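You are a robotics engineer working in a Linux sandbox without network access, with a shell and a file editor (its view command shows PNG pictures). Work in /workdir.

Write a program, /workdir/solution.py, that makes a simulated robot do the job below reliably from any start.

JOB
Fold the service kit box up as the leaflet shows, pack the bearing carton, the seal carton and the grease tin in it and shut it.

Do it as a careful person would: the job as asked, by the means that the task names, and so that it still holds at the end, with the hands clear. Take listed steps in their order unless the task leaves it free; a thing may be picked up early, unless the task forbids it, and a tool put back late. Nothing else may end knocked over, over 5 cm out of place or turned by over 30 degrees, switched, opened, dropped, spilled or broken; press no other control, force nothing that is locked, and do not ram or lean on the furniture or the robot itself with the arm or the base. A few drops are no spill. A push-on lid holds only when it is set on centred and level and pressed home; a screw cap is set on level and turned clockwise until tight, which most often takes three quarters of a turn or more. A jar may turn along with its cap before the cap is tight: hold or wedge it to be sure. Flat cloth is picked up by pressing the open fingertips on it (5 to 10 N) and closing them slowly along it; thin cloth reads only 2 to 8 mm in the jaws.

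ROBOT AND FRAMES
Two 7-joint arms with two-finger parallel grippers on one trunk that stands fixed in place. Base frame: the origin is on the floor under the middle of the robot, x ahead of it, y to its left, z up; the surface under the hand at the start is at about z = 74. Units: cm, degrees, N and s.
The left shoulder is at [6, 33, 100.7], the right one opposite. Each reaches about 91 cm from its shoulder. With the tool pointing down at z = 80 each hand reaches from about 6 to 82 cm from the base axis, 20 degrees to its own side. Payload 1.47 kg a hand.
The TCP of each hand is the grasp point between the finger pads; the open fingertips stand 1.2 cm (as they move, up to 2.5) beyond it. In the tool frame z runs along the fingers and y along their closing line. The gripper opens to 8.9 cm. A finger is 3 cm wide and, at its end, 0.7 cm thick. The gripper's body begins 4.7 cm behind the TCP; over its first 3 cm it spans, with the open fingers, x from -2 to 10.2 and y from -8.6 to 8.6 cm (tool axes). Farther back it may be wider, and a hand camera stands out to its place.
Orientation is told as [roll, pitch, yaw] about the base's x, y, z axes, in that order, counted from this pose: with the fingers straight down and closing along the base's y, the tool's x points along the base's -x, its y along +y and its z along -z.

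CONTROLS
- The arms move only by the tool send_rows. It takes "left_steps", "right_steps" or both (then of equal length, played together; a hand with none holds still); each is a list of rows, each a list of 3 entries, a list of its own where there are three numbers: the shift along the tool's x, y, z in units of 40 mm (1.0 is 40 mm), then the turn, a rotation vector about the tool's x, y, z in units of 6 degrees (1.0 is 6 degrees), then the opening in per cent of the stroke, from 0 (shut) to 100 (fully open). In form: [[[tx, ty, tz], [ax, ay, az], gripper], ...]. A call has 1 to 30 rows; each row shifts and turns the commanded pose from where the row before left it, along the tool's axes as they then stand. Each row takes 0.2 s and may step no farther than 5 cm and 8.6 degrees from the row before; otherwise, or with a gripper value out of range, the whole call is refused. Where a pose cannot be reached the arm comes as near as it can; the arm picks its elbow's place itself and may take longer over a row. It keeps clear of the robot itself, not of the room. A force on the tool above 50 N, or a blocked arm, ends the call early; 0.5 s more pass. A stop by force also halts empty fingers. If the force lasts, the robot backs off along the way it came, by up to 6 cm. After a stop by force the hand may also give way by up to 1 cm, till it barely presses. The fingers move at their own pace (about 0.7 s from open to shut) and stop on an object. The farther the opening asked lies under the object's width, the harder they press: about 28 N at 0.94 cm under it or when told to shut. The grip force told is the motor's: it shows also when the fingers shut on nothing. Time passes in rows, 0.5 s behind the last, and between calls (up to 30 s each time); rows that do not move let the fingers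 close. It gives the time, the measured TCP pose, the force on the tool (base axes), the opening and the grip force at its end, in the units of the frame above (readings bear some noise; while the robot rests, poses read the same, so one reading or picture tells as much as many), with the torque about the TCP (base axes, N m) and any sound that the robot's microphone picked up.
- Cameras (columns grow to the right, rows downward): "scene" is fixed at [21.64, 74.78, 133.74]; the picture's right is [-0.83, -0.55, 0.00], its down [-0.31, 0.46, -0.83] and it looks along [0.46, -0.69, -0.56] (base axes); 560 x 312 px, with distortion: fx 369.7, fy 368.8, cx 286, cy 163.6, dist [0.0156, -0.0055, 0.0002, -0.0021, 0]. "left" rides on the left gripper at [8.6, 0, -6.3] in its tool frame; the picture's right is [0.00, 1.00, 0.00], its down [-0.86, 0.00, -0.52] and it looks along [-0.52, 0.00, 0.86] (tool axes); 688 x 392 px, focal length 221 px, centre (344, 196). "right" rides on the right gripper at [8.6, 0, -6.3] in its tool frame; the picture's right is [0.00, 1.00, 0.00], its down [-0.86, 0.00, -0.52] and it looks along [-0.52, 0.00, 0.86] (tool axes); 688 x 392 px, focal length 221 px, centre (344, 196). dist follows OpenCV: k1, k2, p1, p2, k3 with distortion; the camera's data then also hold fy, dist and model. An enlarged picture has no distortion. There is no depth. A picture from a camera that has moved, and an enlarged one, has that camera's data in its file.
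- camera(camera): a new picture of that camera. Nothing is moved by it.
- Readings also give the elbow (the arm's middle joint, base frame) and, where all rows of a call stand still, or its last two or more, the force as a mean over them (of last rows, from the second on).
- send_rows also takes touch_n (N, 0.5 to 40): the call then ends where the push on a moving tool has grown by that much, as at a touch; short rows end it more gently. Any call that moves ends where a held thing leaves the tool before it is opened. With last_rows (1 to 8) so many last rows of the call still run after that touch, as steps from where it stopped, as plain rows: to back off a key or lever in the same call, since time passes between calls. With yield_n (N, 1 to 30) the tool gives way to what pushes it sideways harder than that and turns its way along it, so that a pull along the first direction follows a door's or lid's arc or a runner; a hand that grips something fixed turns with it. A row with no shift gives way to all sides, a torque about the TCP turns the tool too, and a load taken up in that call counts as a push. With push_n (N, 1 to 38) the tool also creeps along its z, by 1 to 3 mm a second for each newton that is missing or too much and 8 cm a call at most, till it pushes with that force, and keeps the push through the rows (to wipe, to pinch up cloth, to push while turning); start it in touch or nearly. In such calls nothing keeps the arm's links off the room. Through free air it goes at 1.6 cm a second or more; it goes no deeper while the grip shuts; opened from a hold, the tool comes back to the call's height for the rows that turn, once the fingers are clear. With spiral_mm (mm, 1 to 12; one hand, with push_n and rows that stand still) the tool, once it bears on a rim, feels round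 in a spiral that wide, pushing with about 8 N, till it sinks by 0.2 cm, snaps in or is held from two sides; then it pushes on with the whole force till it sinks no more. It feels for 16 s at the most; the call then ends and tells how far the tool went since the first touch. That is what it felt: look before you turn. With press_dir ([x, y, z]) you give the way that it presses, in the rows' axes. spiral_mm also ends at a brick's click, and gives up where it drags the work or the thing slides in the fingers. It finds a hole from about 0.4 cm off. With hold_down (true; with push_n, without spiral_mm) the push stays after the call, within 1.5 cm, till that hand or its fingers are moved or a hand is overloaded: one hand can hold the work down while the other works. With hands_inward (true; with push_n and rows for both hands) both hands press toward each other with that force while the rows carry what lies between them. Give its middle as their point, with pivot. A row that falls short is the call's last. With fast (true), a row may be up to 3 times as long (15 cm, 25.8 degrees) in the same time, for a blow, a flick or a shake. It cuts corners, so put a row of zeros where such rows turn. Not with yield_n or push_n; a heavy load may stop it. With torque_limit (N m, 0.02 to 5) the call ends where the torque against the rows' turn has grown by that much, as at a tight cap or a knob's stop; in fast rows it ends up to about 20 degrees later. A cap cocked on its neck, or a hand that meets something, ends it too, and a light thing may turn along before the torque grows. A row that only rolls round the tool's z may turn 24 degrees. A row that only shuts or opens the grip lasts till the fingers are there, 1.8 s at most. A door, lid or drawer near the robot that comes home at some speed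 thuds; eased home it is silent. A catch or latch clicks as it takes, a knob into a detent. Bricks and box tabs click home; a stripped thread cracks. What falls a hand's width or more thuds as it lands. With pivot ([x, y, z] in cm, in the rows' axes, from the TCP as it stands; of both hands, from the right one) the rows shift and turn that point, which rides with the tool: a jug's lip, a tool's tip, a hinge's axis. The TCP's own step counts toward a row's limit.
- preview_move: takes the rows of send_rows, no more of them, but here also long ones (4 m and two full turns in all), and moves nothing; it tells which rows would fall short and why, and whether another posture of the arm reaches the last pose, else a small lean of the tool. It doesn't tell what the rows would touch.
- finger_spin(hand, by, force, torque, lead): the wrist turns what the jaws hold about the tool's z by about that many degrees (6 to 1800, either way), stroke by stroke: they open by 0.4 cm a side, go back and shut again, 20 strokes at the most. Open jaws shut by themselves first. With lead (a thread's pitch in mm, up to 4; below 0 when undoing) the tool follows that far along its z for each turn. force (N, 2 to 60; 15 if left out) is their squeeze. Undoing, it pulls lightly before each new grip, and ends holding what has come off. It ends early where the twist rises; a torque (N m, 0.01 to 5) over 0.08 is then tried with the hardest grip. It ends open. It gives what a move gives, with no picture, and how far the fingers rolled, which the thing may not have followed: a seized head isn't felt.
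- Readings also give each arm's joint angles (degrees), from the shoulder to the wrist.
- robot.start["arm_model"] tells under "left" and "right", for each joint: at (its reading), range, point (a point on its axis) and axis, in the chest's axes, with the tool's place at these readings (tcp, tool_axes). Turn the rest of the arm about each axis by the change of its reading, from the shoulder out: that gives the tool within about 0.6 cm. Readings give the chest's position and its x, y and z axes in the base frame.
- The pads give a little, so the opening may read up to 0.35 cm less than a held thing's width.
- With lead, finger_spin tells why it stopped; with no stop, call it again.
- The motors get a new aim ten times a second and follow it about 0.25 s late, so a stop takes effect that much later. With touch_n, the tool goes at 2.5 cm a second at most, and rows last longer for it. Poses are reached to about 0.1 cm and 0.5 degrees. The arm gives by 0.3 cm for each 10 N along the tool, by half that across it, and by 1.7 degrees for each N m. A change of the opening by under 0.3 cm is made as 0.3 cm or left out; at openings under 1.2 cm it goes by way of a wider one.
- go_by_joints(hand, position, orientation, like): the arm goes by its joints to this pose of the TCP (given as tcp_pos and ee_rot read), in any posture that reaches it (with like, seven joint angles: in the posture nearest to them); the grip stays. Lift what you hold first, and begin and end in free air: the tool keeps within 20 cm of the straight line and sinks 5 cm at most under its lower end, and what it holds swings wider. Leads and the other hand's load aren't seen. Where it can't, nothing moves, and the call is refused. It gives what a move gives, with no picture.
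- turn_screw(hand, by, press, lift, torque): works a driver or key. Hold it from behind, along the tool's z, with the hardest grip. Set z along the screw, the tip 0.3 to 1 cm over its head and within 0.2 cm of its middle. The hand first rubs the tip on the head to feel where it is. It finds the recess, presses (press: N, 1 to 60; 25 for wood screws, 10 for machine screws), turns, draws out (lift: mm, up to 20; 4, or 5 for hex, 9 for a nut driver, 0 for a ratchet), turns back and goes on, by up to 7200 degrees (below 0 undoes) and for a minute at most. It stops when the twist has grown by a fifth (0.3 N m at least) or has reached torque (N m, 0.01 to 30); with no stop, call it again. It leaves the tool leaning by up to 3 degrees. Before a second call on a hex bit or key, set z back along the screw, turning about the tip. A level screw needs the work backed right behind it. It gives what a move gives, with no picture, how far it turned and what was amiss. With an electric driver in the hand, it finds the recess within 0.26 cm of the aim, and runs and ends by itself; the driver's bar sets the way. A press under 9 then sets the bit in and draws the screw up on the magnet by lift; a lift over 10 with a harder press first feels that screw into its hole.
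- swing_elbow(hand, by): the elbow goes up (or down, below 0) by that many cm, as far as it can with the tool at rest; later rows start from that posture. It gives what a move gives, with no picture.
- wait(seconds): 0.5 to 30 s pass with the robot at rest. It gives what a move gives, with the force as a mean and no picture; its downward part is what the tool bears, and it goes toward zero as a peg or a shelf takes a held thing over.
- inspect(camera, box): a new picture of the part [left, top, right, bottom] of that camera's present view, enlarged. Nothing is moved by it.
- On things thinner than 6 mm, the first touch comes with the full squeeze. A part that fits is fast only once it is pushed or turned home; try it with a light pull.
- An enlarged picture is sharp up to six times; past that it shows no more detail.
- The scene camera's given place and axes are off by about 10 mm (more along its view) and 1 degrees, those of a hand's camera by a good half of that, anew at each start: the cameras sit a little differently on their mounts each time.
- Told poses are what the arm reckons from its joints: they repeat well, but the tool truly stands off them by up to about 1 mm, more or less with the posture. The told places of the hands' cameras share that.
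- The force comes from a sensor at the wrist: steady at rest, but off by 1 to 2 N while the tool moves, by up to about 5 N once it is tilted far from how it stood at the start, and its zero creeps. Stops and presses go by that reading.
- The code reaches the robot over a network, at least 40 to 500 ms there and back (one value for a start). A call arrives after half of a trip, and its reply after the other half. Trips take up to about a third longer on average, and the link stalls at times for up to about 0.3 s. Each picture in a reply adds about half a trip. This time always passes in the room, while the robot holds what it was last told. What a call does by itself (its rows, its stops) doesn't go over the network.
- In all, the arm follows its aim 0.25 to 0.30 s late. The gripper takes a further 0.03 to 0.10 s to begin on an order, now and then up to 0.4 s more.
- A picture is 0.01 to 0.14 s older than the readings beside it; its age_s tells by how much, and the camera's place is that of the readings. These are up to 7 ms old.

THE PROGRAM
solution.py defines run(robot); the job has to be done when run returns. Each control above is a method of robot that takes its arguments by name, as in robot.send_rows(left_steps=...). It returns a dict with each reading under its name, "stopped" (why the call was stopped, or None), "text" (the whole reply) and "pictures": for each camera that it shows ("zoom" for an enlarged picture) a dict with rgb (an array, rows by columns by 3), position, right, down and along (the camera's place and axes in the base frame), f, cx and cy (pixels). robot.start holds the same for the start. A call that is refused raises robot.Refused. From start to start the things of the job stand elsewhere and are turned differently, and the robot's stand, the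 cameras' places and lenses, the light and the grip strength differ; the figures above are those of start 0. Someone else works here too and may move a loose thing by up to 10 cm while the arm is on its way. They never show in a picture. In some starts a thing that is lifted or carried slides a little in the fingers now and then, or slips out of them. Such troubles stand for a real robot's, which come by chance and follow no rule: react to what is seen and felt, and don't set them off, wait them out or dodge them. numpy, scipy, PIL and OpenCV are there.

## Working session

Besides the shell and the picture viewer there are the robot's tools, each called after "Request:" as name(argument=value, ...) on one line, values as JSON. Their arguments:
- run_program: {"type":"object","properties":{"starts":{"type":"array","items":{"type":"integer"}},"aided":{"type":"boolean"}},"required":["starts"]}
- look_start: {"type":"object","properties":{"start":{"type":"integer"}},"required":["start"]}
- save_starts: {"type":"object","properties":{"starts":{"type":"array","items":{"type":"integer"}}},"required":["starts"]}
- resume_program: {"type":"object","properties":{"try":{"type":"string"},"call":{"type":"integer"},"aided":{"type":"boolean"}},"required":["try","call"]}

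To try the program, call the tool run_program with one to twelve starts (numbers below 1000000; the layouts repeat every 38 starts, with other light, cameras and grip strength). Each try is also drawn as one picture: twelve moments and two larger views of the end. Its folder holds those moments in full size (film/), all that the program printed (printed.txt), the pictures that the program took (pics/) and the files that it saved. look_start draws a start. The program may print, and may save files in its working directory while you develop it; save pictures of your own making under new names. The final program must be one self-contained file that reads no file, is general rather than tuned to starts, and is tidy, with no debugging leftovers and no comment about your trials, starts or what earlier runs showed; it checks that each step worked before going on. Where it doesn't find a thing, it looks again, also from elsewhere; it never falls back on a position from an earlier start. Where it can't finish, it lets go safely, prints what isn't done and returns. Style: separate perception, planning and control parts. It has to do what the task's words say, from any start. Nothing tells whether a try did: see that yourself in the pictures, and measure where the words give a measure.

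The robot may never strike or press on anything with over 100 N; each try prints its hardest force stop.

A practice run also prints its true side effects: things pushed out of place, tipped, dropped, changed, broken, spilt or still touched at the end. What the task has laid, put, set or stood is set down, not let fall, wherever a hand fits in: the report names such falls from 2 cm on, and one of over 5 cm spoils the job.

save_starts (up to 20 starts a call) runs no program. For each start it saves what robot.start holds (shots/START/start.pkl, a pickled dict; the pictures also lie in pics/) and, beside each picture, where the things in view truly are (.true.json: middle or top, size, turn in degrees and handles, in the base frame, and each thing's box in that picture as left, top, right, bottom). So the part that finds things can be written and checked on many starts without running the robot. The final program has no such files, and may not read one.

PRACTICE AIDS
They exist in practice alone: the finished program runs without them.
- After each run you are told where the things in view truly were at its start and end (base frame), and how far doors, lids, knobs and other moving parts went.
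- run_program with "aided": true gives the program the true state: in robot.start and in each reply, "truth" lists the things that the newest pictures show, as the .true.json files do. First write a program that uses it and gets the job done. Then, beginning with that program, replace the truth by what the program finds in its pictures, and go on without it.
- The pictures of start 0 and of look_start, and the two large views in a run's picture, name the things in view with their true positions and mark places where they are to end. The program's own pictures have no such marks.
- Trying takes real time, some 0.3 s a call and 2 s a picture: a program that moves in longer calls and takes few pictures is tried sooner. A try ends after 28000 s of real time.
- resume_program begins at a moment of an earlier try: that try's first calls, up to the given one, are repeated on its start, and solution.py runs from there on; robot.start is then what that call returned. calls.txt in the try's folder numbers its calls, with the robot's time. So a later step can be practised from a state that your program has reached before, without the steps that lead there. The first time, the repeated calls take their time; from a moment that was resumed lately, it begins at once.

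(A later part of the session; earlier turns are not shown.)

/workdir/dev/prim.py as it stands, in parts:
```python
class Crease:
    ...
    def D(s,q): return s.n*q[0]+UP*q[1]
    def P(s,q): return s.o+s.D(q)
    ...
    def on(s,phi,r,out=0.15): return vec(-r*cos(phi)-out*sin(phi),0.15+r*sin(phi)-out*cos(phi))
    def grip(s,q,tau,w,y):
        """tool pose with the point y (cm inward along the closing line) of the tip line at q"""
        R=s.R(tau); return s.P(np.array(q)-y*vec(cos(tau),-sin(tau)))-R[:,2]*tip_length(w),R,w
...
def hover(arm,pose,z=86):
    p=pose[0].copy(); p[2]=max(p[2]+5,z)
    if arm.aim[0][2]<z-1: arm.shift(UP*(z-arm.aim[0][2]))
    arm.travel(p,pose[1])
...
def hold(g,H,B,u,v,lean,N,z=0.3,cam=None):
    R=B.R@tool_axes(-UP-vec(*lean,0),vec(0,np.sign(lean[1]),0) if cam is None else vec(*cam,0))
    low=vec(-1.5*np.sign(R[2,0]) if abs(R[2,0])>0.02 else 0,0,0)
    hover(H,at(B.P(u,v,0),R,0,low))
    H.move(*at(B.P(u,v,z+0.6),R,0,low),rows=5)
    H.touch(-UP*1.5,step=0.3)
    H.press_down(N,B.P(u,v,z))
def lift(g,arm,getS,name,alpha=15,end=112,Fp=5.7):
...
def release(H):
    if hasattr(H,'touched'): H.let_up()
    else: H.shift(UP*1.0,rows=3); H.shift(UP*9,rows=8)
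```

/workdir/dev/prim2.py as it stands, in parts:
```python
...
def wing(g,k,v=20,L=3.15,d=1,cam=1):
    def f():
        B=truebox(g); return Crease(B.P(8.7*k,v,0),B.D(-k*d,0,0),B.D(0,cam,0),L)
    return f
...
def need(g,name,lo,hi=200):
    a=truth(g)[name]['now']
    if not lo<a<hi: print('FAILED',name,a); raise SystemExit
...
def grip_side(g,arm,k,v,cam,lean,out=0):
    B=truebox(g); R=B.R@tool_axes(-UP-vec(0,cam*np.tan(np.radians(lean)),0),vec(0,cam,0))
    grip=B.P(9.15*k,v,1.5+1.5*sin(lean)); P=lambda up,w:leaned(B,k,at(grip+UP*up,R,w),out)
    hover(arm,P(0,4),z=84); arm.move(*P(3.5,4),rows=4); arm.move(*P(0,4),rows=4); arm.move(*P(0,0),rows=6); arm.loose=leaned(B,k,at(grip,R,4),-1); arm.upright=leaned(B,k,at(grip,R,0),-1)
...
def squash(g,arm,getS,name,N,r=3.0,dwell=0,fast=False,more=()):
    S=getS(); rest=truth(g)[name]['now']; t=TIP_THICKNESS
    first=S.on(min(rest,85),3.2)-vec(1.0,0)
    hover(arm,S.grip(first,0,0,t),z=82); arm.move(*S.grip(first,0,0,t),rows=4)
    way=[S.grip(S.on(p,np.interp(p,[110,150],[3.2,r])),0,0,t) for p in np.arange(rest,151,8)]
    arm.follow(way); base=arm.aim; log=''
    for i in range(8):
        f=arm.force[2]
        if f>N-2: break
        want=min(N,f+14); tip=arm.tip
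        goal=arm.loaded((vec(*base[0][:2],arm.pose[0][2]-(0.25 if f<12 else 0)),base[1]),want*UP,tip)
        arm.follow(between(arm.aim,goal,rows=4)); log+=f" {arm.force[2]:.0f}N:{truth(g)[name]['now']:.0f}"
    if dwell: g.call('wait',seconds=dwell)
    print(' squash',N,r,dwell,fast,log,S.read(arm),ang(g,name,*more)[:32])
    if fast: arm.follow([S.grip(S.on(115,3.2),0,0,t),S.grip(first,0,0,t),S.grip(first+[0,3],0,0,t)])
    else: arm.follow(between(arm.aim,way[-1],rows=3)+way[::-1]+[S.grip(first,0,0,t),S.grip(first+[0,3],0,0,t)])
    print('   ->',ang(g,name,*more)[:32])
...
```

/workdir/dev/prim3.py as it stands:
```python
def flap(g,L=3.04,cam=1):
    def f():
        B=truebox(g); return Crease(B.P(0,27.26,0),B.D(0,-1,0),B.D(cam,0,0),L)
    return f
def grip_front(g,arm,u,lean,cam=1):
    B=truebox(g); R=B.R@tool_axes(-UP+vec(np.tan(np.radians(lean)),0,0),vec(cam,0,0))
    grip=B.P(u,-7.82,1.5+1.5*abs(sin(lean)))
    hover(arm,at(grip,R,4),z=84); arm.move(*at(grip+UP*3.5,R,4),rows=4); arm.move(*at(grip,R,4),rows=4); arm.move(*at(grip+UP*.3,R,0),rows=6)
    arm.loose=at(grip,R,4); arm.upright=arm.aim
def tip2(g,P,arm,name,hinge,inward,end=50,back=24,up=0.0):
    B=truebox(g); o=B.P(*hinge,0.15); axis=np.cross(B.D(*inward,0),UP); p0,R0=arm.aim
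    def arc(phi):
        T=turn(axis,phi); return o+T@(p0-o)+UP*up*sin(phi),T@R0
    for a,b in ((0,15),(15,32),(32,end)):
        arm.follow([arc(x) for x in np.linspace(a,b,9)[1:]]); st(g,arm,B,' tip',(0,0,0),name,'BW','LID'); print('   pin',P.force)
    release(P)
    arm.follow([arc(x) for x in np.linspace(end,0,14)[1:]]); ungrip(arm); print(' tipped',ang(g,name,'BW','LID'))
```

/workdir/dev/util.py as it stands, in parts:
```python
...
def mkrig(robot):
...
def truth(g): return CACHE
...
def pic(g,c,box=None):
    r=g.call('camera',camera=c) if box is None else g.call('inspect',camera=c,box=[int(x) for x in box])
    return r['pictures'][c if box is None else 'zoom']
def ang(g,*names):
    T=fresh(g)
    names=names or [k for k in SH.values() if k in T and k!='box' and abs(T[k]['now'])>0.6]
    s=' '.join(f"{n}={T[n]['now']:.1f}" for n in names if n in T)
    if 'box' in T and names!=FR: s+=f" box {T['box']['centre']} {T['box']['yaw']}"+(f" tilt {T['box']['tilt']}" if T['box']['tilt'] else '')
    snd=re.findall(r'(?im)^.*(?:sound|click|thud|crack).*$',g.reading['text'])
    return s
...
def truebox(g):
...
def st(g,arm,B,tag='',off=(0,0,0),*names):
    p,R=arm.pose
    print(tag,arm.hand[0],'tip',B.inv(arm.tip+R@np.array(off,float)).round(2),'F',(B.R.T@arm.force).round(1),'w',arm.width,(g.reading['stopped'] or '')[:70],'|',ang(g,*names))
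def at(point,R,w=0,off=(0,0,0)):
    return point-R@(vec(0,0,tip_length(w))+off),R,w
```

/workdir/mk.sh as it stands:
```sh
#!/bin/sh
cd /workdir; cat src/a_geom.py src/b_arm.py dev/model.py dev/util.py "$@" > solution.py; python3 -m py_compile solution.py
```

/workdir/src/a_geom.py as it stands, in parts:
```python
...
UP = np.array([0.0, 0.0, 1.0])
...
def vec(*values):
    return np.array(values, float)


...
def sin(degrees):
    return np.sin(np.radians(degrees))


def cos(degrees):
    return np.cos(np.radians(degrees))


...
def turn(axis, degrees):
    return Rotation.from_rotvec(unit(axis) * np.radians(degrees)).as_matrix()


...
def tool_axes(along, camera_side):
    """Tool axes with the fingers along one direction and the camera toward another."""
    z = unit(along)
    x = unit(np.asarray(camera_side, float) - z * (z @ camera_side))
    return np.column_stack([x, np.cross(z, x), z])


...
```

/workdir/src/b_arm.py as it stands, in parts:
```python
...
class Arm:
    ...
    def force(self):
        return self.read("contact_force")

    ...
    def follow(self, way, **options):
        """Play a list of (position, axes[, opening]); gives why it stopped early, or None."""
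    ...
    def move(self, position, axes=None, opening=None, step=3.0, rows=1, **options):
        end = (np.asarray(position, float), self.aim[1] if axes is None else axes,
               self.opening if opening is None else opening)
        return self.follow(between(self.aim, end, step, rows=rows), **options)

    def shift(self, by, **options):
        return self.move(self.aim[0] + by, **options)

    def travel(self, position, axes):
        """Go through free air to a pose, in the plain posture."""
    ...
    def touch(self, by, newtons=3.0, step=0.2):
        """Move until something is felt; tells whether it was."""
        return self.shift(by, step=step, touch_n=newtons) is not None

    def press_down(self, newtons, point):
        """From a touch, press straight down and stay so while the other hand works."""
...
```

```bash
cd /workdir; cat > dev/f12.py <<'EOF'
def run(robot):
    g=mkrig(robot); F,K=g.arms['right'],g.arms['left']
    pic(g,'scene'); K.shift(vec(0,12,0))
    hold(g,F,truebox(g),0,15.5,(0,-0.45),30); st(g,F,truebox(g),'hold')
    for n,S in (('LW',wing(g,-1,22)),('RW',wing(g,1,22)),('FL',flap(g))):
        lift(g,K,S,n,end=90,Fp=4); need(g,n,30)
        squash(g,K,S,n,15,r=2.4,dwell=3)
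    release(F); pic(g,'left'); print(ang(g))
EOF
sed -i 's/first=S.on(min(rest,85),3.2)-vec(1.0,0)/top=S.L-0.6; first=S.on(min(rest,85),top)-vec(1.0,0)/; s/np.interp(p,\[110,150\],\[3.2,r\])/np.interp(p,[110,150],[top,r])/' dev/prim2.py
./mk.sh dev/prim.py dev/prim2.py dev/prim3.py dev/f12.py; tail -1 runs/050_start33/calls.txt
```

```text
383 696.5 s camera
```

Request:
resume_program(try="050_start33", call=383, aided=true)

```text
start 33: the program ran to its end; ended at 810 s after 60 calls; force stops 0; side effects: none; picture: runs/051_start33/film.png
truly, at the start (base frame, cm): service kit box middle [53.2, -4.5, 74.1], turned -7.0 degrees; bearing carton middle [48.8, -34.0, 74.8], turned 114.0 degrees; service kit box inside top [53.3, -4.3, 74.3], turned -7.0 degrees; seal carton middle [58.8, -47.4, 74.8], turned 176.0 degrees; grease tin middle [73.7, 26.6, 74.9], turned 94.0 degrees; service kit box left back ear middle [43.5, 6.8, 74.1], turned to 0.0 degrees (shut 90.0, open 0.0); service kit box left lid wing middle [45.5, 16.5, 74.1], turned to 0.0 degrees (shut 90.0, open 0.0); service kit box left side middle [42.3, -3.1, 74.1], turned to 0.0 degrees (shut 90.0, open 0.0); service kit box back wall middle [54.4, 5.6, 74.1], turned to -0.0 degrees (shut 90.0, open 0.0); service kit box lid middle [55.6, 15.0, 74.1], turned to 0.0 degrees (shut 90.0, open 0.0); service kit box left front ear middle [41.1, -13.2, 74.1], turned to 0.0 degrees (shut 90.0, open 0.0); service kit box inner wall middle [51.5, -18.9, 74.1], turned to 0.0 degrees (shut 90.0, open 0.0); service kit box wall top middle [51.8, -16.7, 74.1], turned to 0.0 degrees (shut 90.0, open 0.0); service kit box front wall middle [52.1, -14.5, 74.1], turned to -0.0 degrees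 (shut 90.0, open 0.0); service kit box lid flap middle [56.6, 24.1, 74.1], turned to 0.0 degrees (shut 90.0, open 0.0); service kit box right lid wing middle [65.7, 14.1, 74.1], turned to 0.0 degrees (shut 90.0, open 0.0)
truly, at the end (base frame, cm): service kit box middle [49.8, -4.7, 74.2], turned -7.0 degrees; bearing carton middle [48.8, -34.0, 74.8], turned 114.0 degrees; service kit box inside top [49.8, -4.5, 74.3], turned -7.0 degrees; seal carton middle [58.8, -47.4, 74.8], turned 176.0 degrees; grease tin middle [73.7, 26.6, 74.9], turned 94.0 degrees; service kit box lid flap middle [53.2, 22.1, 75.6], turned to 101.0 degrees (shut 90.0, open 0.0); service kit box lid middle [52.3, 14.8, 74.2], turned to 0.0 degrees (shut 90.0, open 0.0); service kit box back wall middle [51.1, 5.3, 74.2], turned to -0.0 degrees (shut 90.0, open 0.0); service kit box left lid wing middle [44.0, 16.1, 75.6], turned to 101.0 degrees (shut 90.0, open 0.0); service kit box right lid wing middle [60.7, 14.0, 75.6], turned to 101.1 degrees (shut 90.0, open 0.0); service kit box left back ear middle [43.9, 4.4, 76.0], turned to 79.3 degrees (shut 90.0, open 0.0); service kit box right back ear middle [57.8, 2.6, 76.0], turned to 79.5 degrees (shut 90.0, open 0.0); service kit box left side middle [40.7, -3.5, 76.1], turned to 90.5 degrees (shut 90.0, open 0.0); service kit box right side middle [58.8, -5.9, 76.1], turned to 90.1 degrees (shut 90.0, open 0.0); service kit box wall top middle [48.8, -12.5, 78.0], turned to 88.4 degrees (shut 90.0, open 0.0); service kit box front wall middle [48.7, -12.8, 76.1], turned to 89.2 degrees (shut 90.0, open 0.0)
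truly, parts that move: service kit box left back ear turns from 90 (shut) to 0 (open) degrees: 0 at the start, 0 to 79.7 on the way, 79.3 at the end; service kit box left lid wing turns from 90 (shut) to 0 (open) degrees: 0 at the start, 0 to 172 on the way, 101 at the end; service kit box left side turns from 90 (shut) to 0 (open) degrees: 0 at the start, 0 to 90.5 on the way, 90.5 at the end; service kit box back wall turns from 90 (shut) to 0 (open) degrees: -0 at the start, -2.6 to 2.1 on the way, -0 at the end; service kit box lid turns from 90 (shut) to 0 (open) degrees: 0 at the start, -0.2 to 3.7 on the way, 0 at the end; service kit box left front ear turns from 90 (shut) to 0 (open) degrees: 0 at the start, 0 to 89.5 on the way, 89.5 at the end; service kit box inner wall turns from 90 (shut) to 0 (open) degrees: 0 at the start, 0 to 90.6 on the way, 90.6 at the end; service kit box wall top turns from 90 (shut) to 0 (open) degrees: 0 at the start, 0 to 92.2 on the way, 88.4 at the end
hold r tip [-0.03 16.86  0.89] F [-0.7 -1.9 30.8] w 0.0  | LS=90.5 RS=90.1 LBE=79.3 RBE=79.5 WT=88.4 IW=90.5 LW=17.9 RW=19.3 FL=20.8 box [50.2, -4.2, 74.2] -8.0
 lift A -1.18,2.23 B 3.76,3.54 tau -14.8 w 5.11 g 3.1 F -5.4,-0.7,-1.4  LW=66.8 box [50.2, -4.2, 74.2] -8.0
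 lift A -0.20,2.50 B 4.74,3.81 tau -14.8 w 5.11 g 3.8 F -5.3,1.1,-1.0  LW=88.8 box [50.2, -4.2, 74.2] -8.0
 lifted LW=43.5 box [50.2, -4.2, 74.2] -8.0
 squash 15 2.4 3 False  7N:156 9N:172 21N:172 A 1.36,0.48 B 1.36,0.48 tau 0.1 w 0.0 g 22.4 F -3.6,20.5,0.6  LW=172.0 box [50.2, -4.2, 74.2] 
   -> LW=101.0 box [50.2, -4.2, 74.2] 
 lift A -1.04,2.27 B 3.87,3.57 tau -14.8 w 5.08 g 2.5 F -5.3,-2.3,-1.7  RW=67.2 box [50.2, -4.2, 74.2] -8.0
 lift A -0.31,2.52 B 4.63,3.81 tau -14.7 w 5.11 g 3.3 F -6.1,-0.5,-0.7  RW=84.0 box [50.2, -4.2, 74.2] -8.0
 lifted RW=40.6 box [50.2, -4.2, 74.2] -8.0
 squash 15 2.4 3 False  6N:157 12N:172 19N:172 A 1.56,0.54 B 1.56,0.54 tau -0.5 w 0.0 g 22.1 F 5.9,19.0,-0.2  RW=172.0 box [50.2, -4.2, 74.2] 
   -> RW=101.1 box [50.2, -4.2, 74.2] 
 lift A -0.85,2.23 B 4.05,3.56 tau -15.1 w 5.08 g 1.9 F -3.5,-1.4,0.2  FL=70.1 box [50.3, -4.2, 74.2] -8.0
 lift A -0.22,2.41 B 4.72,3.73 tau -15.0 w 5.11 g 2.3 F -4.4,0.2,0.7  FL=85.1 box [50.3, -4.2, 74.2] -8.0
 lifted FL=41.3 box [50.3, -4.2, 74.2] -8.0
 squash 15 2.4 3 False  6N:154 9N:172 21N:172 A 1.48,0.51 B 1.48,0.51 tau -0.1 w 0.0 g 22.0 F 1.9,21.0,-6.6  FL=172.0 box [50.3, -4.2, 74.2] 
   -> FL=101.0 box [50.3, -4.2, 74.2] 
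LS=90.5 RS=90.1 LBE=79.3 RBE=79.5 WT=88.4 IW=90.6 LW=101.0 RW=101.1 FL=101.0 box [49.8, -4.7, 74.2] -7.0
```

```bash
cd /workdir; cat >> dev/prim3.py <<'EOF'
LD=('BW','LID','LW','RW','FL','LBE','RBE')
def lidpose(B,bw,lid,r,lean,gap=0):
    t=bw+lid; d=vec(0,cos(t),sin(t)); n=vec(0,sin(t),-cos(t))
    c=vec(0,8.15+3.81*cos(bw),0.15+3.81*sin(bw))+r*d+n*(0.15+gap)
    R=tool_axes(vec(0,-sin(lean),-cos(lean)),vec(0,-1,0))
    return at(B.P(c+n*1.5*abs(R[:,0]@n)),B.R@R)
def raise_lid(g,K,end=55):
    B=truebox(g); S=flap(g)(); fl=truth(g)['FL']['now']; q=S.on(fl,1.3,0); tau=fl-90
    hover(K,S.grip(q,tau,4,0),z=84); K.move(*S.grip(S.on(fl,4.5,0),tau,4,0),rows=3); K.move(*S.grip(q,tau,4,0),rows=4); K.move(*S.grip(q,tau,0,0),rows=6)
    o=B.P(0,8.15,0.15); p0,R0=K.aim
    def arc(phi):
        T=turn(B.D(1,0,0),phi); return o+T@(p0-o),T@R0
    K.follow([arc(x) for x in np.linspace(0,end,14)[1:]]); st(g,K,B,' up',(0,0,0),*LD)
    K.follow([arc(x) for x in np.linspace(end,end*0.55,6)[1:]]); K.shift(UP*0,opening=4,rows=4); K.shift(-K.aim[1][:,2]*6); st(g,K,B,' off',(0,0,0),*LD)
EOF
cat > dev/f13.py <<'EOF'
def run(robot):
    g=mkrig(robot); F,K=g.arms['right'],g.arms['left']
    pic(g,'scene'); K.shift(vec(0,8,0))
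    grip_side(g,F,-1,-4,-1,30)
    raise_lid(g,K,50); B=truebox(g); bw=truth(g)['BW']['now']
    first=lidpose(B,bw,0,14.5,50,1.5); out=first[0]-first[1][:,2]*6
    K.shift(B.D(0,16,4),opening=0); K.travel(out+UP*3,first[1]); K.move(out); K.move(*first); st(g,K,B,' at',(0,0,0),*LD); pic(g,'left')
    for a,b in ((bw,55),(55,92)):
        K.follow([lidpose(B,x,0,np.interp(x,[40,90],[14,10]),50) for x in np.linspace(a,b,10)]); st(g,K,B,' bw',(0,0,0),*LD)
    for a,b in ((0,25),(25,45),(45,58)):
        K.follow([lidpose(B,91,x,10,np.interp(x,[0,60],[50,25])) for x in np.linspace(a,b,7)]); st(g,K,B,' lid',(0,0,0),*LD)
    pic(g,'right'); F.move(*F.loose,rows=4); F.shift(-F.aim[1][:,2]*8); st(g,K,B,' free',(0,0,0),*LD)
    for x in (66,72,76,80,83,86,88,90,92,94,96):
        K.follow([lidpose(B,91,x,10,25)]*2); st(g,K,B,f' {x}',(0,0,0),*LD)
        if K.force[2]>20: break
    pic(g,'right'); K.shift(UP*1.5,rows=6); st(g,K,B,' rel',(0,0,0),*LD); K.shift(UP*12,rows=10); pic(g,'right'); print(ang(g))
EOF
./mk.sh dev/prim.py dev/prim2.py dev/prim3.py dev/f13.py; tail -1 runs/051_start33/calls.txt
```

```text
443 809.5 s camera
```

Request:
resume_program(try="051_start33", call=443, aided=true)

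```text
start 33: the program ran to its end; ended at 872 s after 42 calls; force stops 1, the hardest at 50 N; side effects: none; picture: runs/052_start33/film.png
truly, at the start (base frame, cm): service kit box middle [53.2, -4.5, 74.1], turned -7.0 degrees; bearing carton middle [48.8, -34.0, 74.8], turned 114.0 degrees; service kit box inside top [53.3, -4.3, 74.3], turned -7.0 degrees; seal carton middle [58.8, -47.4, 74.8], turned 176.0 degrees; grease tin middle [73.7, 26.6, 74.9], turned 94.0 degrees; service kit box left back ear middle [43.5, 6.8, 74.1], turned to 0.0 degrees (shut 90.0, open 0.0); service kit box left lid wing middle [45.5, 16.5, 74.1], turned to 0.0 degrees (shut 90.0, open 0.0); service kit box left side middle [42.3, -3.1, 74.1], turned to 0.0 degrees (shut 90.0, open 0.0); service kit box back wall middle [54.4, 5.6, 74.1], turned to -0.0 degrees (shut 90.0, open 0.0); service kit box lid middle [55.6, 15.0, 74.1], turned to 0.0 degrees (shut 90.0, open 0.0); service kit box left front ear middle [41.1, -13.2, 74.1], turned to 0.0 degrees (shut 90.0, open 0.0); service kit box inner wall middle [51.5, -18.9, 74.1], turned to 0.0 degrees (shut 90.0, open 0.0); service kit box wall top middle [51.8, -16.7, 74.1], turned to 0.0 degrees (shut 90.0, open 0.0); service kit box front wall middle [52.1, -14.5, 74.1], turned to -0.0 degrees (shut 90.0, open 0.0); service kit box lid flap middle [56.6, 24.1, 74.1], turned to 0.0 degrees (shut 90.0, open 0.0); service kit box right lid wing middle [65.7, 14.1, 74.1], turned to 0.0 degrees (shut 90.0, open 0.0)
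truly, at the end (base frame, cm): service kit box middle [49.8, -5.7, 74.1], turned -8.0 degrees; bearing carton middle [48.8, -34.0, 74.8], turned 114.0 degrees; seal carton middle [58.8, -47.4, 74.8], turned 176.0 degrees; grease tin middle [73.7, 26.6, 74.9], turned 94.0 degrees; service kit box wall top middle [48.7, -13.4, 78.0], turned to 81.3 degrees (shut 90.0, open 0.0); service kit box left side middle [40.6, -4.4, 76.1], turned to 87.7 degrees (shut 90.0, open 0.0); service kit box lid flap middle [49.2, -9.6, 77.9], turned to 98.0 degrees (shut 90.0, open 0.0); service kit box inner wall middle [48.7, -13.1, 76.2], turned to 97.5 degrees (shut 90.0, open 0.0); service kit box front wall middle [48.6, -13.8, 76.1], turned to 89.2 degrees (shut 90.0, open 0.0); service kit box left lid wing middle [42.4, -1.5, 76.9], turned to 125.2 degrees (shut 90.0, open 0.0); service kit box lid middle [50.3, -2.1, 78.0], turned to 129.8 degrees (shut 90.0, open 0.0); service kit box left back ear middle [41.7, 1.2, 76.0], turned to 172.0 degrees (shut 90.0, open 0.0); service kit box right lid wing middle [58.0, -3.7, 76.9], turned to 125.2 degrees (shut 90.0, open 0.0); service kit box right side middle [58.9, -7.0, 76.1], turned to 87.7 degrees (shut 90.0, open 0.0); service kit box right back ear middle [59.4, -1.3, 76.0], turned to 172.0 degrees (shut 90.0, open 0.0); service kit box back wall middle [51.1, 3.9, 75.4], turned to 39.6 degrees (shut 90.0, open 0.0)
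truly, parts that move: service kit box left back ear turns from 90 (shut) to 0 (open) degrees: 0 at the start, 0 to 172 on the way, 172 at the end; service kit box left lid wing turns from 90 (shut) to 0 (open) degrees: 0 at the start, 0 to 172 on the way, 125.2 at the end; service kit box left side turns from 90 (shut) to 0 (open) degrees: 0 at the start, 0 to 90.5 on the way, 87.7 at the end; service kit box back wall turns from 90 (shut) to 0 (open) degrees: -0 at the start, -0.1 to 41.8 on the way, 39.6 at the end; service kit box lid turns from 90 (shut) to 0 (open) degrees: 0 at the start, 0 to 129.8 on the way, 129.8 at the end; service kit box left front ear turns from 90 (shut) to 0 (open) degrees: 0 at the start, 0 to 89.5 on the way, 89.5 at the end; service kit box inner wall turns from 90 (shut) to 0 (open) degrees: 0 at the start, 0 to 97.5 on the way, 97.5 at the end; service kit box wall top turns from 90 (shut) to 0 (open) degrees: 0 at the start, 0 to 88.4 on the way, 81.3 at the end
0.5 -0.2] w 0.0  | BW=23.3 LID=82.1 LW=101.0 RW=101.1 FL=98.0 LBE=80.6 RBE=80.1 box [49.8, -4.7, 74.3] -8.0 tilt 1
 lid l tip [1.000e-02 4.480e+00 1.347e+01] F [0.6 1.6 2.2] w 0.0  | BW=36.7 LID=86.3 LW=101.1 RW=101.1 FL=98.0 LBE=130.7 RBE=130.4 box [49.8, -4.8, 74.2] -8.0 tilt 1
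 lid l tip [-0.07  1.32 11.34] F [0.2 0.  0.8] w 0.0  | BW=41.8 LID=97.8 LW=108.2 RW=107.7 FL=98.0 LBE=155.5 RBE=155.8 box [49.8, -4.7, 74.3] -8.0 tilt 1
 lid l tip [-0.07 -0.25  9.39] F [-0.2 -0.1  0.9] w 0.0  | BW=40.0 LID=110.1 LW=108.0 RW=107.5 FL=98.0 LBE=162.6 box [49.8, -4.7, 74.3] -8.0 tilt 1
 free l tip [-0.06 -0.25  9.42] F [ 0.2 -0.3  1. ] w 0.0  | BW=36.7 LID=112.0 LW=108.0 RW=107.5 FL=98.0 LBE=162.3 RBE=162.5 box [49.8, -5.2, 74.1] -8.0
 66 l tip [-0.   -0.94  8.1 ] F [ 0.5 -0.3  1.1] w 0.0  | BW=35.6 LID=118.6 LW=107.8 RW=107.4 FL=98.0 LBE=166.4 RBE=166.2 box [49.7, -5.4, 74.1] -8.0
 72 l tip [-0.08 -1.31  7.36] F [ 0.  -0.2  1.5] w 0.0  | BW=35.0 LID=122.7 LW=107.1 RW=107.0 FL=98.0 LBE=169.4 RBE=169.1 box [49.7, -5.6, 74.1] -8.0
 76 l tip [-0.07 -1.47  6.71] F [ 0.2 -0.8  1.5] w 0.0  | BW=34.2 LID=126.8 LW=106.1 RW=105.6 FL=98.0 LBE=172.0 RBE=172.0 box [49.7, -5.6, 74.1] -8.0
 80 l tip [-0.01 -1.62  6.38] F [-1.   0.5  4.4] w 0.0  | BW=35.2 LID=127.8 LW=106.1 RW=105.5 FL=98.0 LBE=172.0 RBE=172.0 box [49.7, -5.6, 74.1] -8.0
 83 l tip [-0.   -1.74  6.21] F [-2.7  0.5  8.7] w 0.0  | BW=35.9 LID=128.2 LW=107.2 RW=107.2 FL=98.0 LBE=172.0 RBE=172.0 box [49.7, -5.6, 74.1] -8.0
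 86 l tip [ 0.08 -1.84  6.09] F [-4.   1.8 14. ] w 0.0  | BW=36.4 LID=128.4 LW=110.0 RW=110.0 FL=98.0 LBE=172.0 RBE=172.0 box [49.8, -5.7, 74.1] -8.0
 88 l tip [ 0.07 -1.92  5.99] F [-5.4  2.5 17.5] w 0.0  | BW=37.1 LID=128.4 LW=112.1 RW=112.1 FL=98.0 LBE=172.0 RBE=172.0 box [49.8, -5.7, 74.1] -8.0
 90 l tip [ 0.07 -2.02  5.77] F [-5.2  1.1 17.8] w 0.0  | BW=38.0 LID=128.9 LW=115.7 RW=115.7 FL=98.0 LBE=172.0 RBE=172.0 box [49.8, -5.7, 74.1] -8.0
 92 l tip [ 0.08 -2.11  5.59] F [-5.8  0.7 19.9] w 0.0  | BW=38.7 LID=129.4 LW=120.2 RW=120.2 FL=98.0 LBE=172.0 RBE=172.0 box [49.8, -5.7, 74.1] -8.0
 94 l tip [ 0.07 -2.19  5.39] F [-6.1  0.7 20.4] w 0.0  | BW=39.5 LID=129.8 LW=125.1 RW=125.1 FL=98.0 LBE=172.0 RBE=172.0 box [49.8, -5.7, 74.1] -8.0
 rel l tip [-0.03 -1.91  5.54] F [ 0.2 -0.6  0. ] w 0.0  | BW=39.6 LID=129.8 LW=125.2 RW=125.2 FL=98.0 LBE=172.0 box [49.8, -5.7, 74.1] -8.0
LS=87.7 RS=87.7 LBE=172.0 RBE=172.0 FW=89.2 WT=81.3 IW=97.5 LID=129.8 LW=125.2 RW=125.2 FL=98.0 box [49.8, -5.7, 74.1] -8.0
```

```bash
cd /workdir; head -8 runs/052_start33/printed.txt | cut -c1-230; grep -n "camera" runs/052_start33/calls.txt | tail -5; sed -n '444,470p' runs/052_start33/calls.txt | tr '\n' ';'
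```

```text
 up l tip [-0.02 19.3  15.45] F [ 0.8 -0.9 -2.9] w 0.28  | BW=23.8 LID=29.7 LW=101.0 RW=101.1 FL=95.8 LBE=80.5 RBE=80.3 box [49.8, -4.6, 74.4] -7.0 tilt 2
 off l tip [ 0.   20.41 14.76] F [ 0.5 -1.3 -0.9] w 3.99  | BW=2.9 LID=7.2 LW=101.0 RW=101.1 FL=98.0 LBE=79.9 box [49.8, -4.7, 74.3] -7.0 tilt 1
 at l tip [ 0.07 29.94  1.17] F [ 0.2 -0.7  0.7] w 0.0 stopped in row 2 (left hand): the force on the tool passed its limit a | BW=2.9 LID=7.2 LW=101.0 RW=101.1 FL=98.0 LBE=79.9 box [49.8, -4.7, 74.3] -7.0 tilt 1
 bw l tip [-0.06 19.12 12.86] F [ 0.3  0.3 -0.7] w 0.0  | BW=23.2 LID=37.5 LW=101.0 RW=101.1 FL=98.0 LBE=80.4 RBE=80.1 box [49.8, -4.7, 74.3] -8.0 tilt 1
 bw l tip [-0.02  8.82 14.02] F [-0.1  0.5 -0.2] w 0.0  | BW=23.3 LID=82.1 LW=101.0 RW=101.1 FL=98.0 LBE=80.6 RBE=80.1 box [49.8, -4.7, 74.3] -8.0 tilt 1
 lid l tip [1.000e-02 4.480e+00 1.347e+01] F [0.6 1.6 2.2] w 0.0  | BW=36.7 LID=86.3 LW=101.1 RW=101.1 FL=98.0 LBE=130.7 RBE=130.4 box [49.8, -4.8, 74.2] -8.0 tilt 1
 lid l tip [-0.07  1.32 11.34] F [0.2 0.  0.8] w 0.0  | BW=41.8 LID=97.8 LW=108.2 RW=107.7 FL=98.0 LBE=155.5 RBE=155.8 box [49.8, -4.7, 74.3] -8.0 tilt 1
 lid l tip [-0.07 -0.25  9.39] F [-0.2 -0.1  0.9] w 0.0  | BW=40.0 LID=110.1 LW=108.0 RW=107.5 FL=98.0 LBE=162.6 box [49.8, -4.7, 74.3] -8.0 tilt 1
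444:444 809.7 s camera
463:463 842.7 s camera
469:469 854.2 s camera
482:482 867.5 s camera
485:485 872.1 s camera
444 809.7 s camera;445 811.0 s send_rows;446 812.8 s go_by_joints;447 814.2 s send_rows;448 815.6 s send_rows;449 817.9 s send_rows;450 818.7 s send_rows;451 820.9 s go_by_joints;452 822.9 s send_rows;453 824.3 s send_rows;454 826.6 s send_rows;455 829.8 s send_rows;456 831.4 s send_rows;457 833.2 s send_rows;458 834.6 s send_rows;459 836.6 s send_rows;460 840.8 s go_by_joints;461 841.6 s send_rows;462 842.6 s send_rows;463 842.7 s camera;464 845.4 s send_rows;465 848.1 s send_rows;466 850.1 s send_rows;467 852.1 s send_rows;468 854.1 s send_rows;469 854.2 s camera;470 855.8 s send_rows;
```

```bash
cd /workdir; cat > dev/f13.py <<'EOF'
def run(robot):
    g=mkrig(robot); F,K=g.arms['right'],g.arms['left']
    pic(g,'scene'); F.shift(vec(0,-12,2))
    hold(g,K,truebox(g),-1,10.2,(0,0.8),24,cam=(1,0),z=0.7); st(g,K,truebox(g),'pin')
    grip_side(g,F,-1,-4,-1,35)
    tip2(g,K,F,'BW',(0,8.15),(0,-1),end=68); pic(g,'scene'); print(ang(g)); need(g,'BW',20)
    grip_side(g,F,-1,-4,-1,30)
    B=truebox(g); bw=truth(g)['BW']['now']
    first=lidpose(B,bw,0,14.0,55,1.5); out=first[0]-first[1][:,2]*5
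    K.shift(UP*8); K.shift(B.D(0,20,0),opening=0); K.travel(out+B.D(0,3,5),first[1]); K.move(out+B.D(0,3,0)); K.move(*first); st(g,K,B,' at',(0,0,0),*LD); pic(g,'left')
    for a,b in ((bw,60),(60,90)):
        K.follow([lidpose(B,x,0,np.interp(x,[40,90],[14,10]),55) for x in np.linspace(a,b,10)]); st(g,K,B,' bw',(0,0,0),*LD)
    K.move(*lidpose(B,90,0,5,55),rows=6); st(g,K,B,' r5',(0,0,0),*LD)
    for a,b in ((0,25),(25,45),(45,60)):
        K.follow([lidpose(B,93,x-3,5+x/60,np.interp(x,[0,60],[55,25])) for x in np.linspace(a,b,7)]); st(g,K,B,' lid',(0,0,0),*LD)
    pic(g,'right'); F.move(*F.loose,rows=4); F.shift(-F.aim[1][:,2]*8); st(g,K,B,' free',(0,0,0),*LD)
    for x in (68,74,79,83,87,91,95,99):
        K.follow([lidpose(B,91,x,6,25)]*2); st(g,K,B,f' {x}',(0,0,0),*LD[:2],'FL')
        if K.force[2]>15: break
    pic(g,'right'); K.shift(UP*1.5,rows=6); st(g,K,B,' rel',(0,0,0),*LD); K.shift(UP*12,rows=10); pic(g,'right'); print(ang(g))
EOF
./mk.sh dev/prim.py dev/prim2.py dev/prim3.py dev/f13.py
```

```text
(no output)
```

Request:
resume_program(try="051_start33", call=443, aided=true)

```text
start 33: the program ran to its end; ended at 889 s after 48 calls; force stops 0; side effects: kit box flap is still touched; picture: runs/053_start33/film.png
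truly, at the start (base frame, cm): service kit box middle [53.2, -4.5, 74.1], turned -7.0 degrees; bearing carton middle [48.8, -34.0, 74.8], turned 114.0 degrees; service kit box inside top [53.3, -4.3, 74.3], turned -7.0 degrees; seal carton middle [58.8, -47.4, 74.8], turned 176.0 degrees; grease tin middle [73.7, 26.6, 74.9], turned 94.0 degrees; service kit box left back ear middle [43.5, 6.8, 74.1], turned to 0.0 degrees (shut 90.0, open 0.0); service kit box left lid wing middle [45.5, 16.5, 74.1], turned to 0.0 degrees (shut 90.0, open 0.0); service kit box left side middle [42.3, -3.1, 74.1], turned to 0.0 degrees (shut 90.0, open 0.0); service kit box back wall middle [54.4, 5.6, 74.1], turned to -0.0 degrees (shut 90.0, open 0.0); service kit box lid middle [55.6, 15.0, 74.1], turned to 0.0 degrees (shut 90.0, open 0.0); service kit box left front ear middle [41.1, -13.2, 74.1], turned to 0.0 degrees (shut 90.0, open 0.0); service kit box inner wall middle [51.5, -18.9, 74.1], turned to 0.0 degrees (shut 90.0, open 0.0); service kit box wall top middle [51.8, -16.7, 74.1], turned to 0.0 degrees (shut 90.0, open 0.0); service kit box front wall middle [52.1, -14.5, 74.1], turned to -0.0 degrees (shut 90.0, open 0.0); service kit box lid flap middle [56.6, 24.1, 74.1], turned to 0.0 degrees (shut 90.0, open 0.0); service kit box right lid wing middle [65.7, 14.1, 74.1], turned to 0.0 degrees (shut 90.0, open 0.0)
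truly, at the end (base frame, cm): service kit box middle [48.7, -14.1, 74.1], turned -9.0 degrees; bearing carton middle [48.8, -34.0, 74.8], turned 114.0 degrees; service kit box inside top [48.8, -14.0, 74.3], turned -9.0 degrees; seal carton middle [58.8, -47.4, 74.8], turned 176.0 degrees; grease tin middle [73.7, 26.6, 74.9], turned 94.0 degrees; service kit box lid flap middle [50.3, -4.0, 94.0], turned to -6.9 degrees (shut 90.0, open 0.0); service kit box left lid wing middle [41.8, -4.1, 85.1], turned to 100.9 degrees (shut 90.0, open 0.0); service kit box left side middle [39.7, -12.7, 76.1], turned to 89.7 degrees (shut 90.0, open 0.0); service kit box lid middle [50.3, -4.0, 84.9], turned to 37.4 degrees (shut 90.0, open 0.0); service kit box left front ear middle [40.8, -20.9, 76.1], turned to 89.5 degrees (shut 90.0, open 0.0); service kit box left back ear middle [43.1, -5.2, 76.0], turned to 86.5 degrees (shut 90.0, open 0.0); service kit box right lid wing middle [58.4, -6.7, 85.1], turned to 101.0 degrees (shut 90.0, open 0.0); service kit box wall top middle [47.5, -21.9, 78.0], turned to 88.4 degrees (shut 90.0, open 0.0); service kit box front wall middle [47.5, -22.2, 76.1], turned to 89.2 degrees (shut 90.0, open 0.0); service kit box back wall middle [50.2, -5.0, 75.7], turned to 53.8 degrees (shut 90.0, open 0.0); service kit box right back ear middle [56.9, -7.3, 76.1], turned to 85.7 degrees (shut 90.0, open 0.0)
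truly, parts that move: service kit box left back ear turns from 90 (shut) to 0 (open) degrees: 0 at the start, 0 to 90.1 on the way, 86.5 at the end; service kit box left lid wing turns from 90 (shut) to 0 (open) degrees: 0 at the start, 0 to 101 on the way, 100.9 at the end; service kit box left side turns from 90 (shut) to 0 (open) degrees: 0 at the start, 0 to 90.5 on the way, 89.7 at the end; service kit box back wall turns from 90 (shut) to 0 (open) degrees: -0 at the start, -0 to 90.7 on the way, 53.8 at the end; service kit box lid turns from 90 (shut) to 0 (open) degrees: 0 at the start, -0.8 to 67.4 on the way, 37.4 at the end; service kit box left front ear turns from 90 (shut) to 0 (open) degrees: 0 at the start, 0 to 89.5 on the way, 89.5 at the end; service kit box inner wall turns from 90 (shut) to 0 (open) degrees: 0 at the start, 0 to 0 on the way, 0 at the end; service kit box wall top turns from 90 (shut) to 0 (open) degrees: 0 at the start, 0 to 88.4 on the way, 88.4 at the end
p r tip [-9.21 -1.21  8.39] F [-0.8 -4.6  0.7] w 0.32  | BW=28.6 BW=28.6 LID=2.1 box [50.0, -3.6, 78.5] -7.0 tilt 31
   pin [-0.9  0.1 25.4]
   !! right hand out of reach, approached as far as the arm can: row 8 (row 8: the arm would meet the other arm; short by 0.5 cm and 2.0 degrees)
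 tip r tip [-9.2   4.97 12.15] F [-0.2 -4.5  1.6] w 0.28  | BW=65.0 BW=65.0 LID=1.0 box [50.4, 0.0, 81.6] -7.0 tilt 65
   pin [-0.4 -0.6 24.8]
 tipped BW=23.1 BW=23.1 LID=-0.7 box [50.1, -4.8, 74.1] -6.0
LS=90.1 RS=88.7 LBE=82.2 RBE=79.8 FW=89.2 WT=88.4 BW=23.1 LID=-0.7 LW=101.0 RW=101.1 FL=100.9 box [50.1, -4.8, 74.1] -6.0
 at l tip [ 0.03 25.81  4.27] F [ 0.2 -0.8 -0.2] w 0.0  | BW=23.1 LID=-0.8 LW=101.0 RW=101.1 FL=100.8 LBE=82.2 RBE=79.8 box [50.1, -4.8, 74.2] -7.0
 bw l tip [1.000e-02 1.762e+01 1.342e+01] F [ 0.2 -0.2 -0.7] w 0.0  | BW=54.6 LID=6.2 LW=101.0 RW=101.1 FL=100.8 LBE=86.5 RBE=85.7 box [50.2, -4.8, 74.2] -7.0
 bw l tip [-0.04  9.23 13.98] F [ 0.4 -0.1 -0.4] w 0.0  | BW=82.6 LID=9.1 LW=101.0 RW=101.0 FL=100.8 LBE=88.9 RBE=88.8 box [50.1, -4.8, 74.2] -7.0
 r5 l tip [-0.02  9.18  8.95] F [0.6 0.5 0. ] w 0.0  | BW=84.8 LID=7.3 LW=100.9 RW=101.0 FL=100.8 LBE=89.1 RBE=89.0 box [50.1, -4.9, 74.2] -7.0
 lid l tip [0.03 6.35 9.3 ] F [ 0.4  2.  -0.1] w 0.0  | BW=90.7 LID=22.9 LW=100.9 RW=101.0 FL=100.8 LBE=90.1 RBE=90.1 box [50.2, -5.0, 74.2] -7.0
 lid l tip [-0.03  4.2   8.43] F [0.1 1.1 1.3] w 0.0  | BW=90.7 LID=44.1 LW=100.9 RW=101.0 FL=100.8 LBE=90.1 RBE=90.1 box [50.2, -4.9, 74.2] -7.0
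 lid l tip [0.06 2.89 7.45] F [-1.5  2.5  5.1] w 0.0  | BW=90.7 LID=57.4 LW=100.9 RW=101.0 FL=100.8 LBE=90.1 RBE=90.1 box [50.2, -5.0, 74.2] -7.0
 free l tip [0.08 2.78 7.53] F [0.2 0.1 3.9] w 0.0  | BW=90.6 LID=53.5 LW=100.9 RW=101.0 FL=45.8 LBE=90.0 RBE=90.0 box [50.2, -5.9, 74.1] -7.0
 68 l tip [0.27 2.66 7.15] F [-1.8  4.6 12.9] w 0.0  | BW=89.6 LID=57.8 FL=31.8 box [50.3, -5.8, 74.1] -8.0
 74 l tip [0.35 2.46 6.41] F [2.  1.3 7.2] w 0.0  | BW=89.4 LID=65.5 FL=-20.1 box [50.4, -5.7, 74.1] -10.0
 79 l tip [0.36 2.29 6.26] F [-0.1  2.1 10.8] w 0.0  | BW=90.7 LID=66.4 FL=-34.6 box [50.4, -5.7, 74.1] -10.0
 83 l tip [0.34 2.23 6.17] F [-2.5  4.1 15.8] w 0.0  | BW=90.7 LID=67.4 FL=-38.2 box [50.4, -5.7, 74.1] -10.0
 rel l tip [-0.01  2.13  6.81] F [-0.  -0.5  2.2] w 0.0  | BW=90.3 LID=61.0 LW=100.9 RW=101.0 FL=-10.7 LBE=89.7 RBE=89.7 box [50.1, -6.1, 74.1] -10.0
LS=89.7 LFE=89.5 LBE=86.5 RBE=85.7 FW=89.2 WT=88.4 BW=53.8 LID=37.4 LW=100.9 RW=101.0 FL=-6.9 box [48.7, -14.1, 74.1] -9.0
```

```bash
cd /workdir; head -12 $(ls -d runs/*|tail -1)/printed.txt | cut -c1-200
```

```text
pin l tip [-1.01 10.23  0.51] F [-0.9 -0.1 25.3] w 0.0  | LS=90.5 RS=90.1 LBE=79.3 RBE=79.5 FW=89.2 WT=88.4 LW=101.0 RW=101.1 FL=101.0 box [49.8, -4.7, 74.1] -7.0
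 tip r tip [-9.16 -3.06  5.36] F [ 1.3 -2.5  0.4] w 0.28  | BW=13.7 BW=13.7 LID=0.8 box [49.8, -4.5, 76.2] -7.0 tilt 14
   pin [-0.8 -0.2 25. ]
 tip r tip [-9.21 -1.21  8.39] F [-0.8 -4.6  0.7] w 0.32  | BW=28.6 BW=28.6 LID=2.1 box [50.0, -3.6, 78.5] -7.0 tilt 31
   pin [-0.9  0.1 25.4]
   !! right hand out of reach, approached as far as the arm can: row 8 (row 8: the arm would meet the other arm; short by 0.5 cm and 2.0 degrees)
 tip r tip [-9.2   4.97 12.15] F [-0.2 -4.5  1.6] w 0.28  | BW=65.0 BW=65.0 LID=1.0 box [50.4, 0.0, 81.6] -7.0 tilt 65
   pin [-0.4 -0.6 24.8]
 tipped BW=23.1 BW=23.1 LID=-0.7 box [50.1, -4.8, 74.1] -6.0
LS=90.1 RS=88.7 LBE=82.2 RBE=79.8 FW=89.2 WT=88.4 BW=23.1 LID=-0.7 LW=101.0 RW=101.1 FL=100.9 box [50.1, -4.8, 74.1] -6.0
 at l tip [ 0.03 25.81  4.27] F [ 0.2 -0.8 -0.2] w 0.0  | BW=23.1 LID=-0.8 LW=101.0 RW=101.1 FL=100.8 LBE=82.2 RBE=79.8 box [50.1, -4.8, 74.2] -7.0
 bw l tip [1.000e-02 1.762e+01 1.342e+01] F [ 0.2 -0.2 -0.7] w 0.0  | BW=54.6 LID=6.2 LW=101.0 RW=101.1 FL=100.8 LBE=86.5 RBE=85.7 box [50.2, -4.8, 74.2] -7.0
```

```bash
cd /workdir; grep camera runs/053_start33/calls.txt | tail -7; cat > dev/f14.py <<'EOF'
def run(robot):
    g=mkrig(robot); F,K=g.arms['right'],g.arms['left']
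    pic(g,'scene'); B=truebox(g)
    R=B.R@tool_axes(vec(0,0.3,-1),vec(0,-1,0)); top=B.P(0,-8.3,4.1); P=at(top,R,0,(-1.0,0,0))
    F.shift(UP*4,opening=0); hover(F,P); F.move(P[0]+UP*0.7,R,0,rows=4); F.touch(-UP*1.5,step=0.3); F.press_down(22,top); st(g,F,B,'press',(-1.5,0,0),'FW','WT')
    B=truebox(g); bw=truth(g)['BW']['now']
    first=lidpose(B,bw,0,14.0,55,1.5); out=first[0]-first[1][:,2]*5
    K.shift(UP*8); K.shift(B.D(0,20,0),opening=0); K.travel(out+B.D(0,3,5),first[1]); K.move(out+B.D(0,3,0)); K.move(*first)
    for a,b in ((bw,60),(60,90)):
        K.follow([lidpose(B,x,0,np.interp(x,[40,90],[14,10]),55) for x in np.linspace(a,b,10)]); st(g,K,B,' bw',(0,0,0),*LD[:2])
    K.move(*lidpose(B,90,0,5,55),rows=6)
    for a,b in ((0,25),(25,45),(45,62)):
        K.follow([lidpose(B,93,x-3,5+x/60,np.interp(x,[0,60],[55,25])) for x in np.linspace(a,b,7)]); st(g,K,B,' lid',(0,0,0),*LD[:2],'LBE')
    for x in (68,74,79,83,87,91,95,99):
        K.follow([lidpose(B,91,x,6,25)]*2); st(g,K,B,f' {x}',(0,0,0),*LD[:2],'FL')
        if K.force[2]>15: break
    pic(g,'right'); K.shift(UP*1.5,rows=6); st(g,K,B,' rel',(0,0,0),*LD); K.shift(UP*12,rows=10); pic(g,'right'); release(F); print(ang(g))
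EOF
./mk.sh dev/prim.py dev/prim2.py dev/prim3.py dev/f14.py
```

```text
443 809.5 s camera
444 809.7 s camera
464 845.9 s camera
474 862.1 s camera
481 876.2 s camera
488 883.3 s camera
491 888.7 s camera
```

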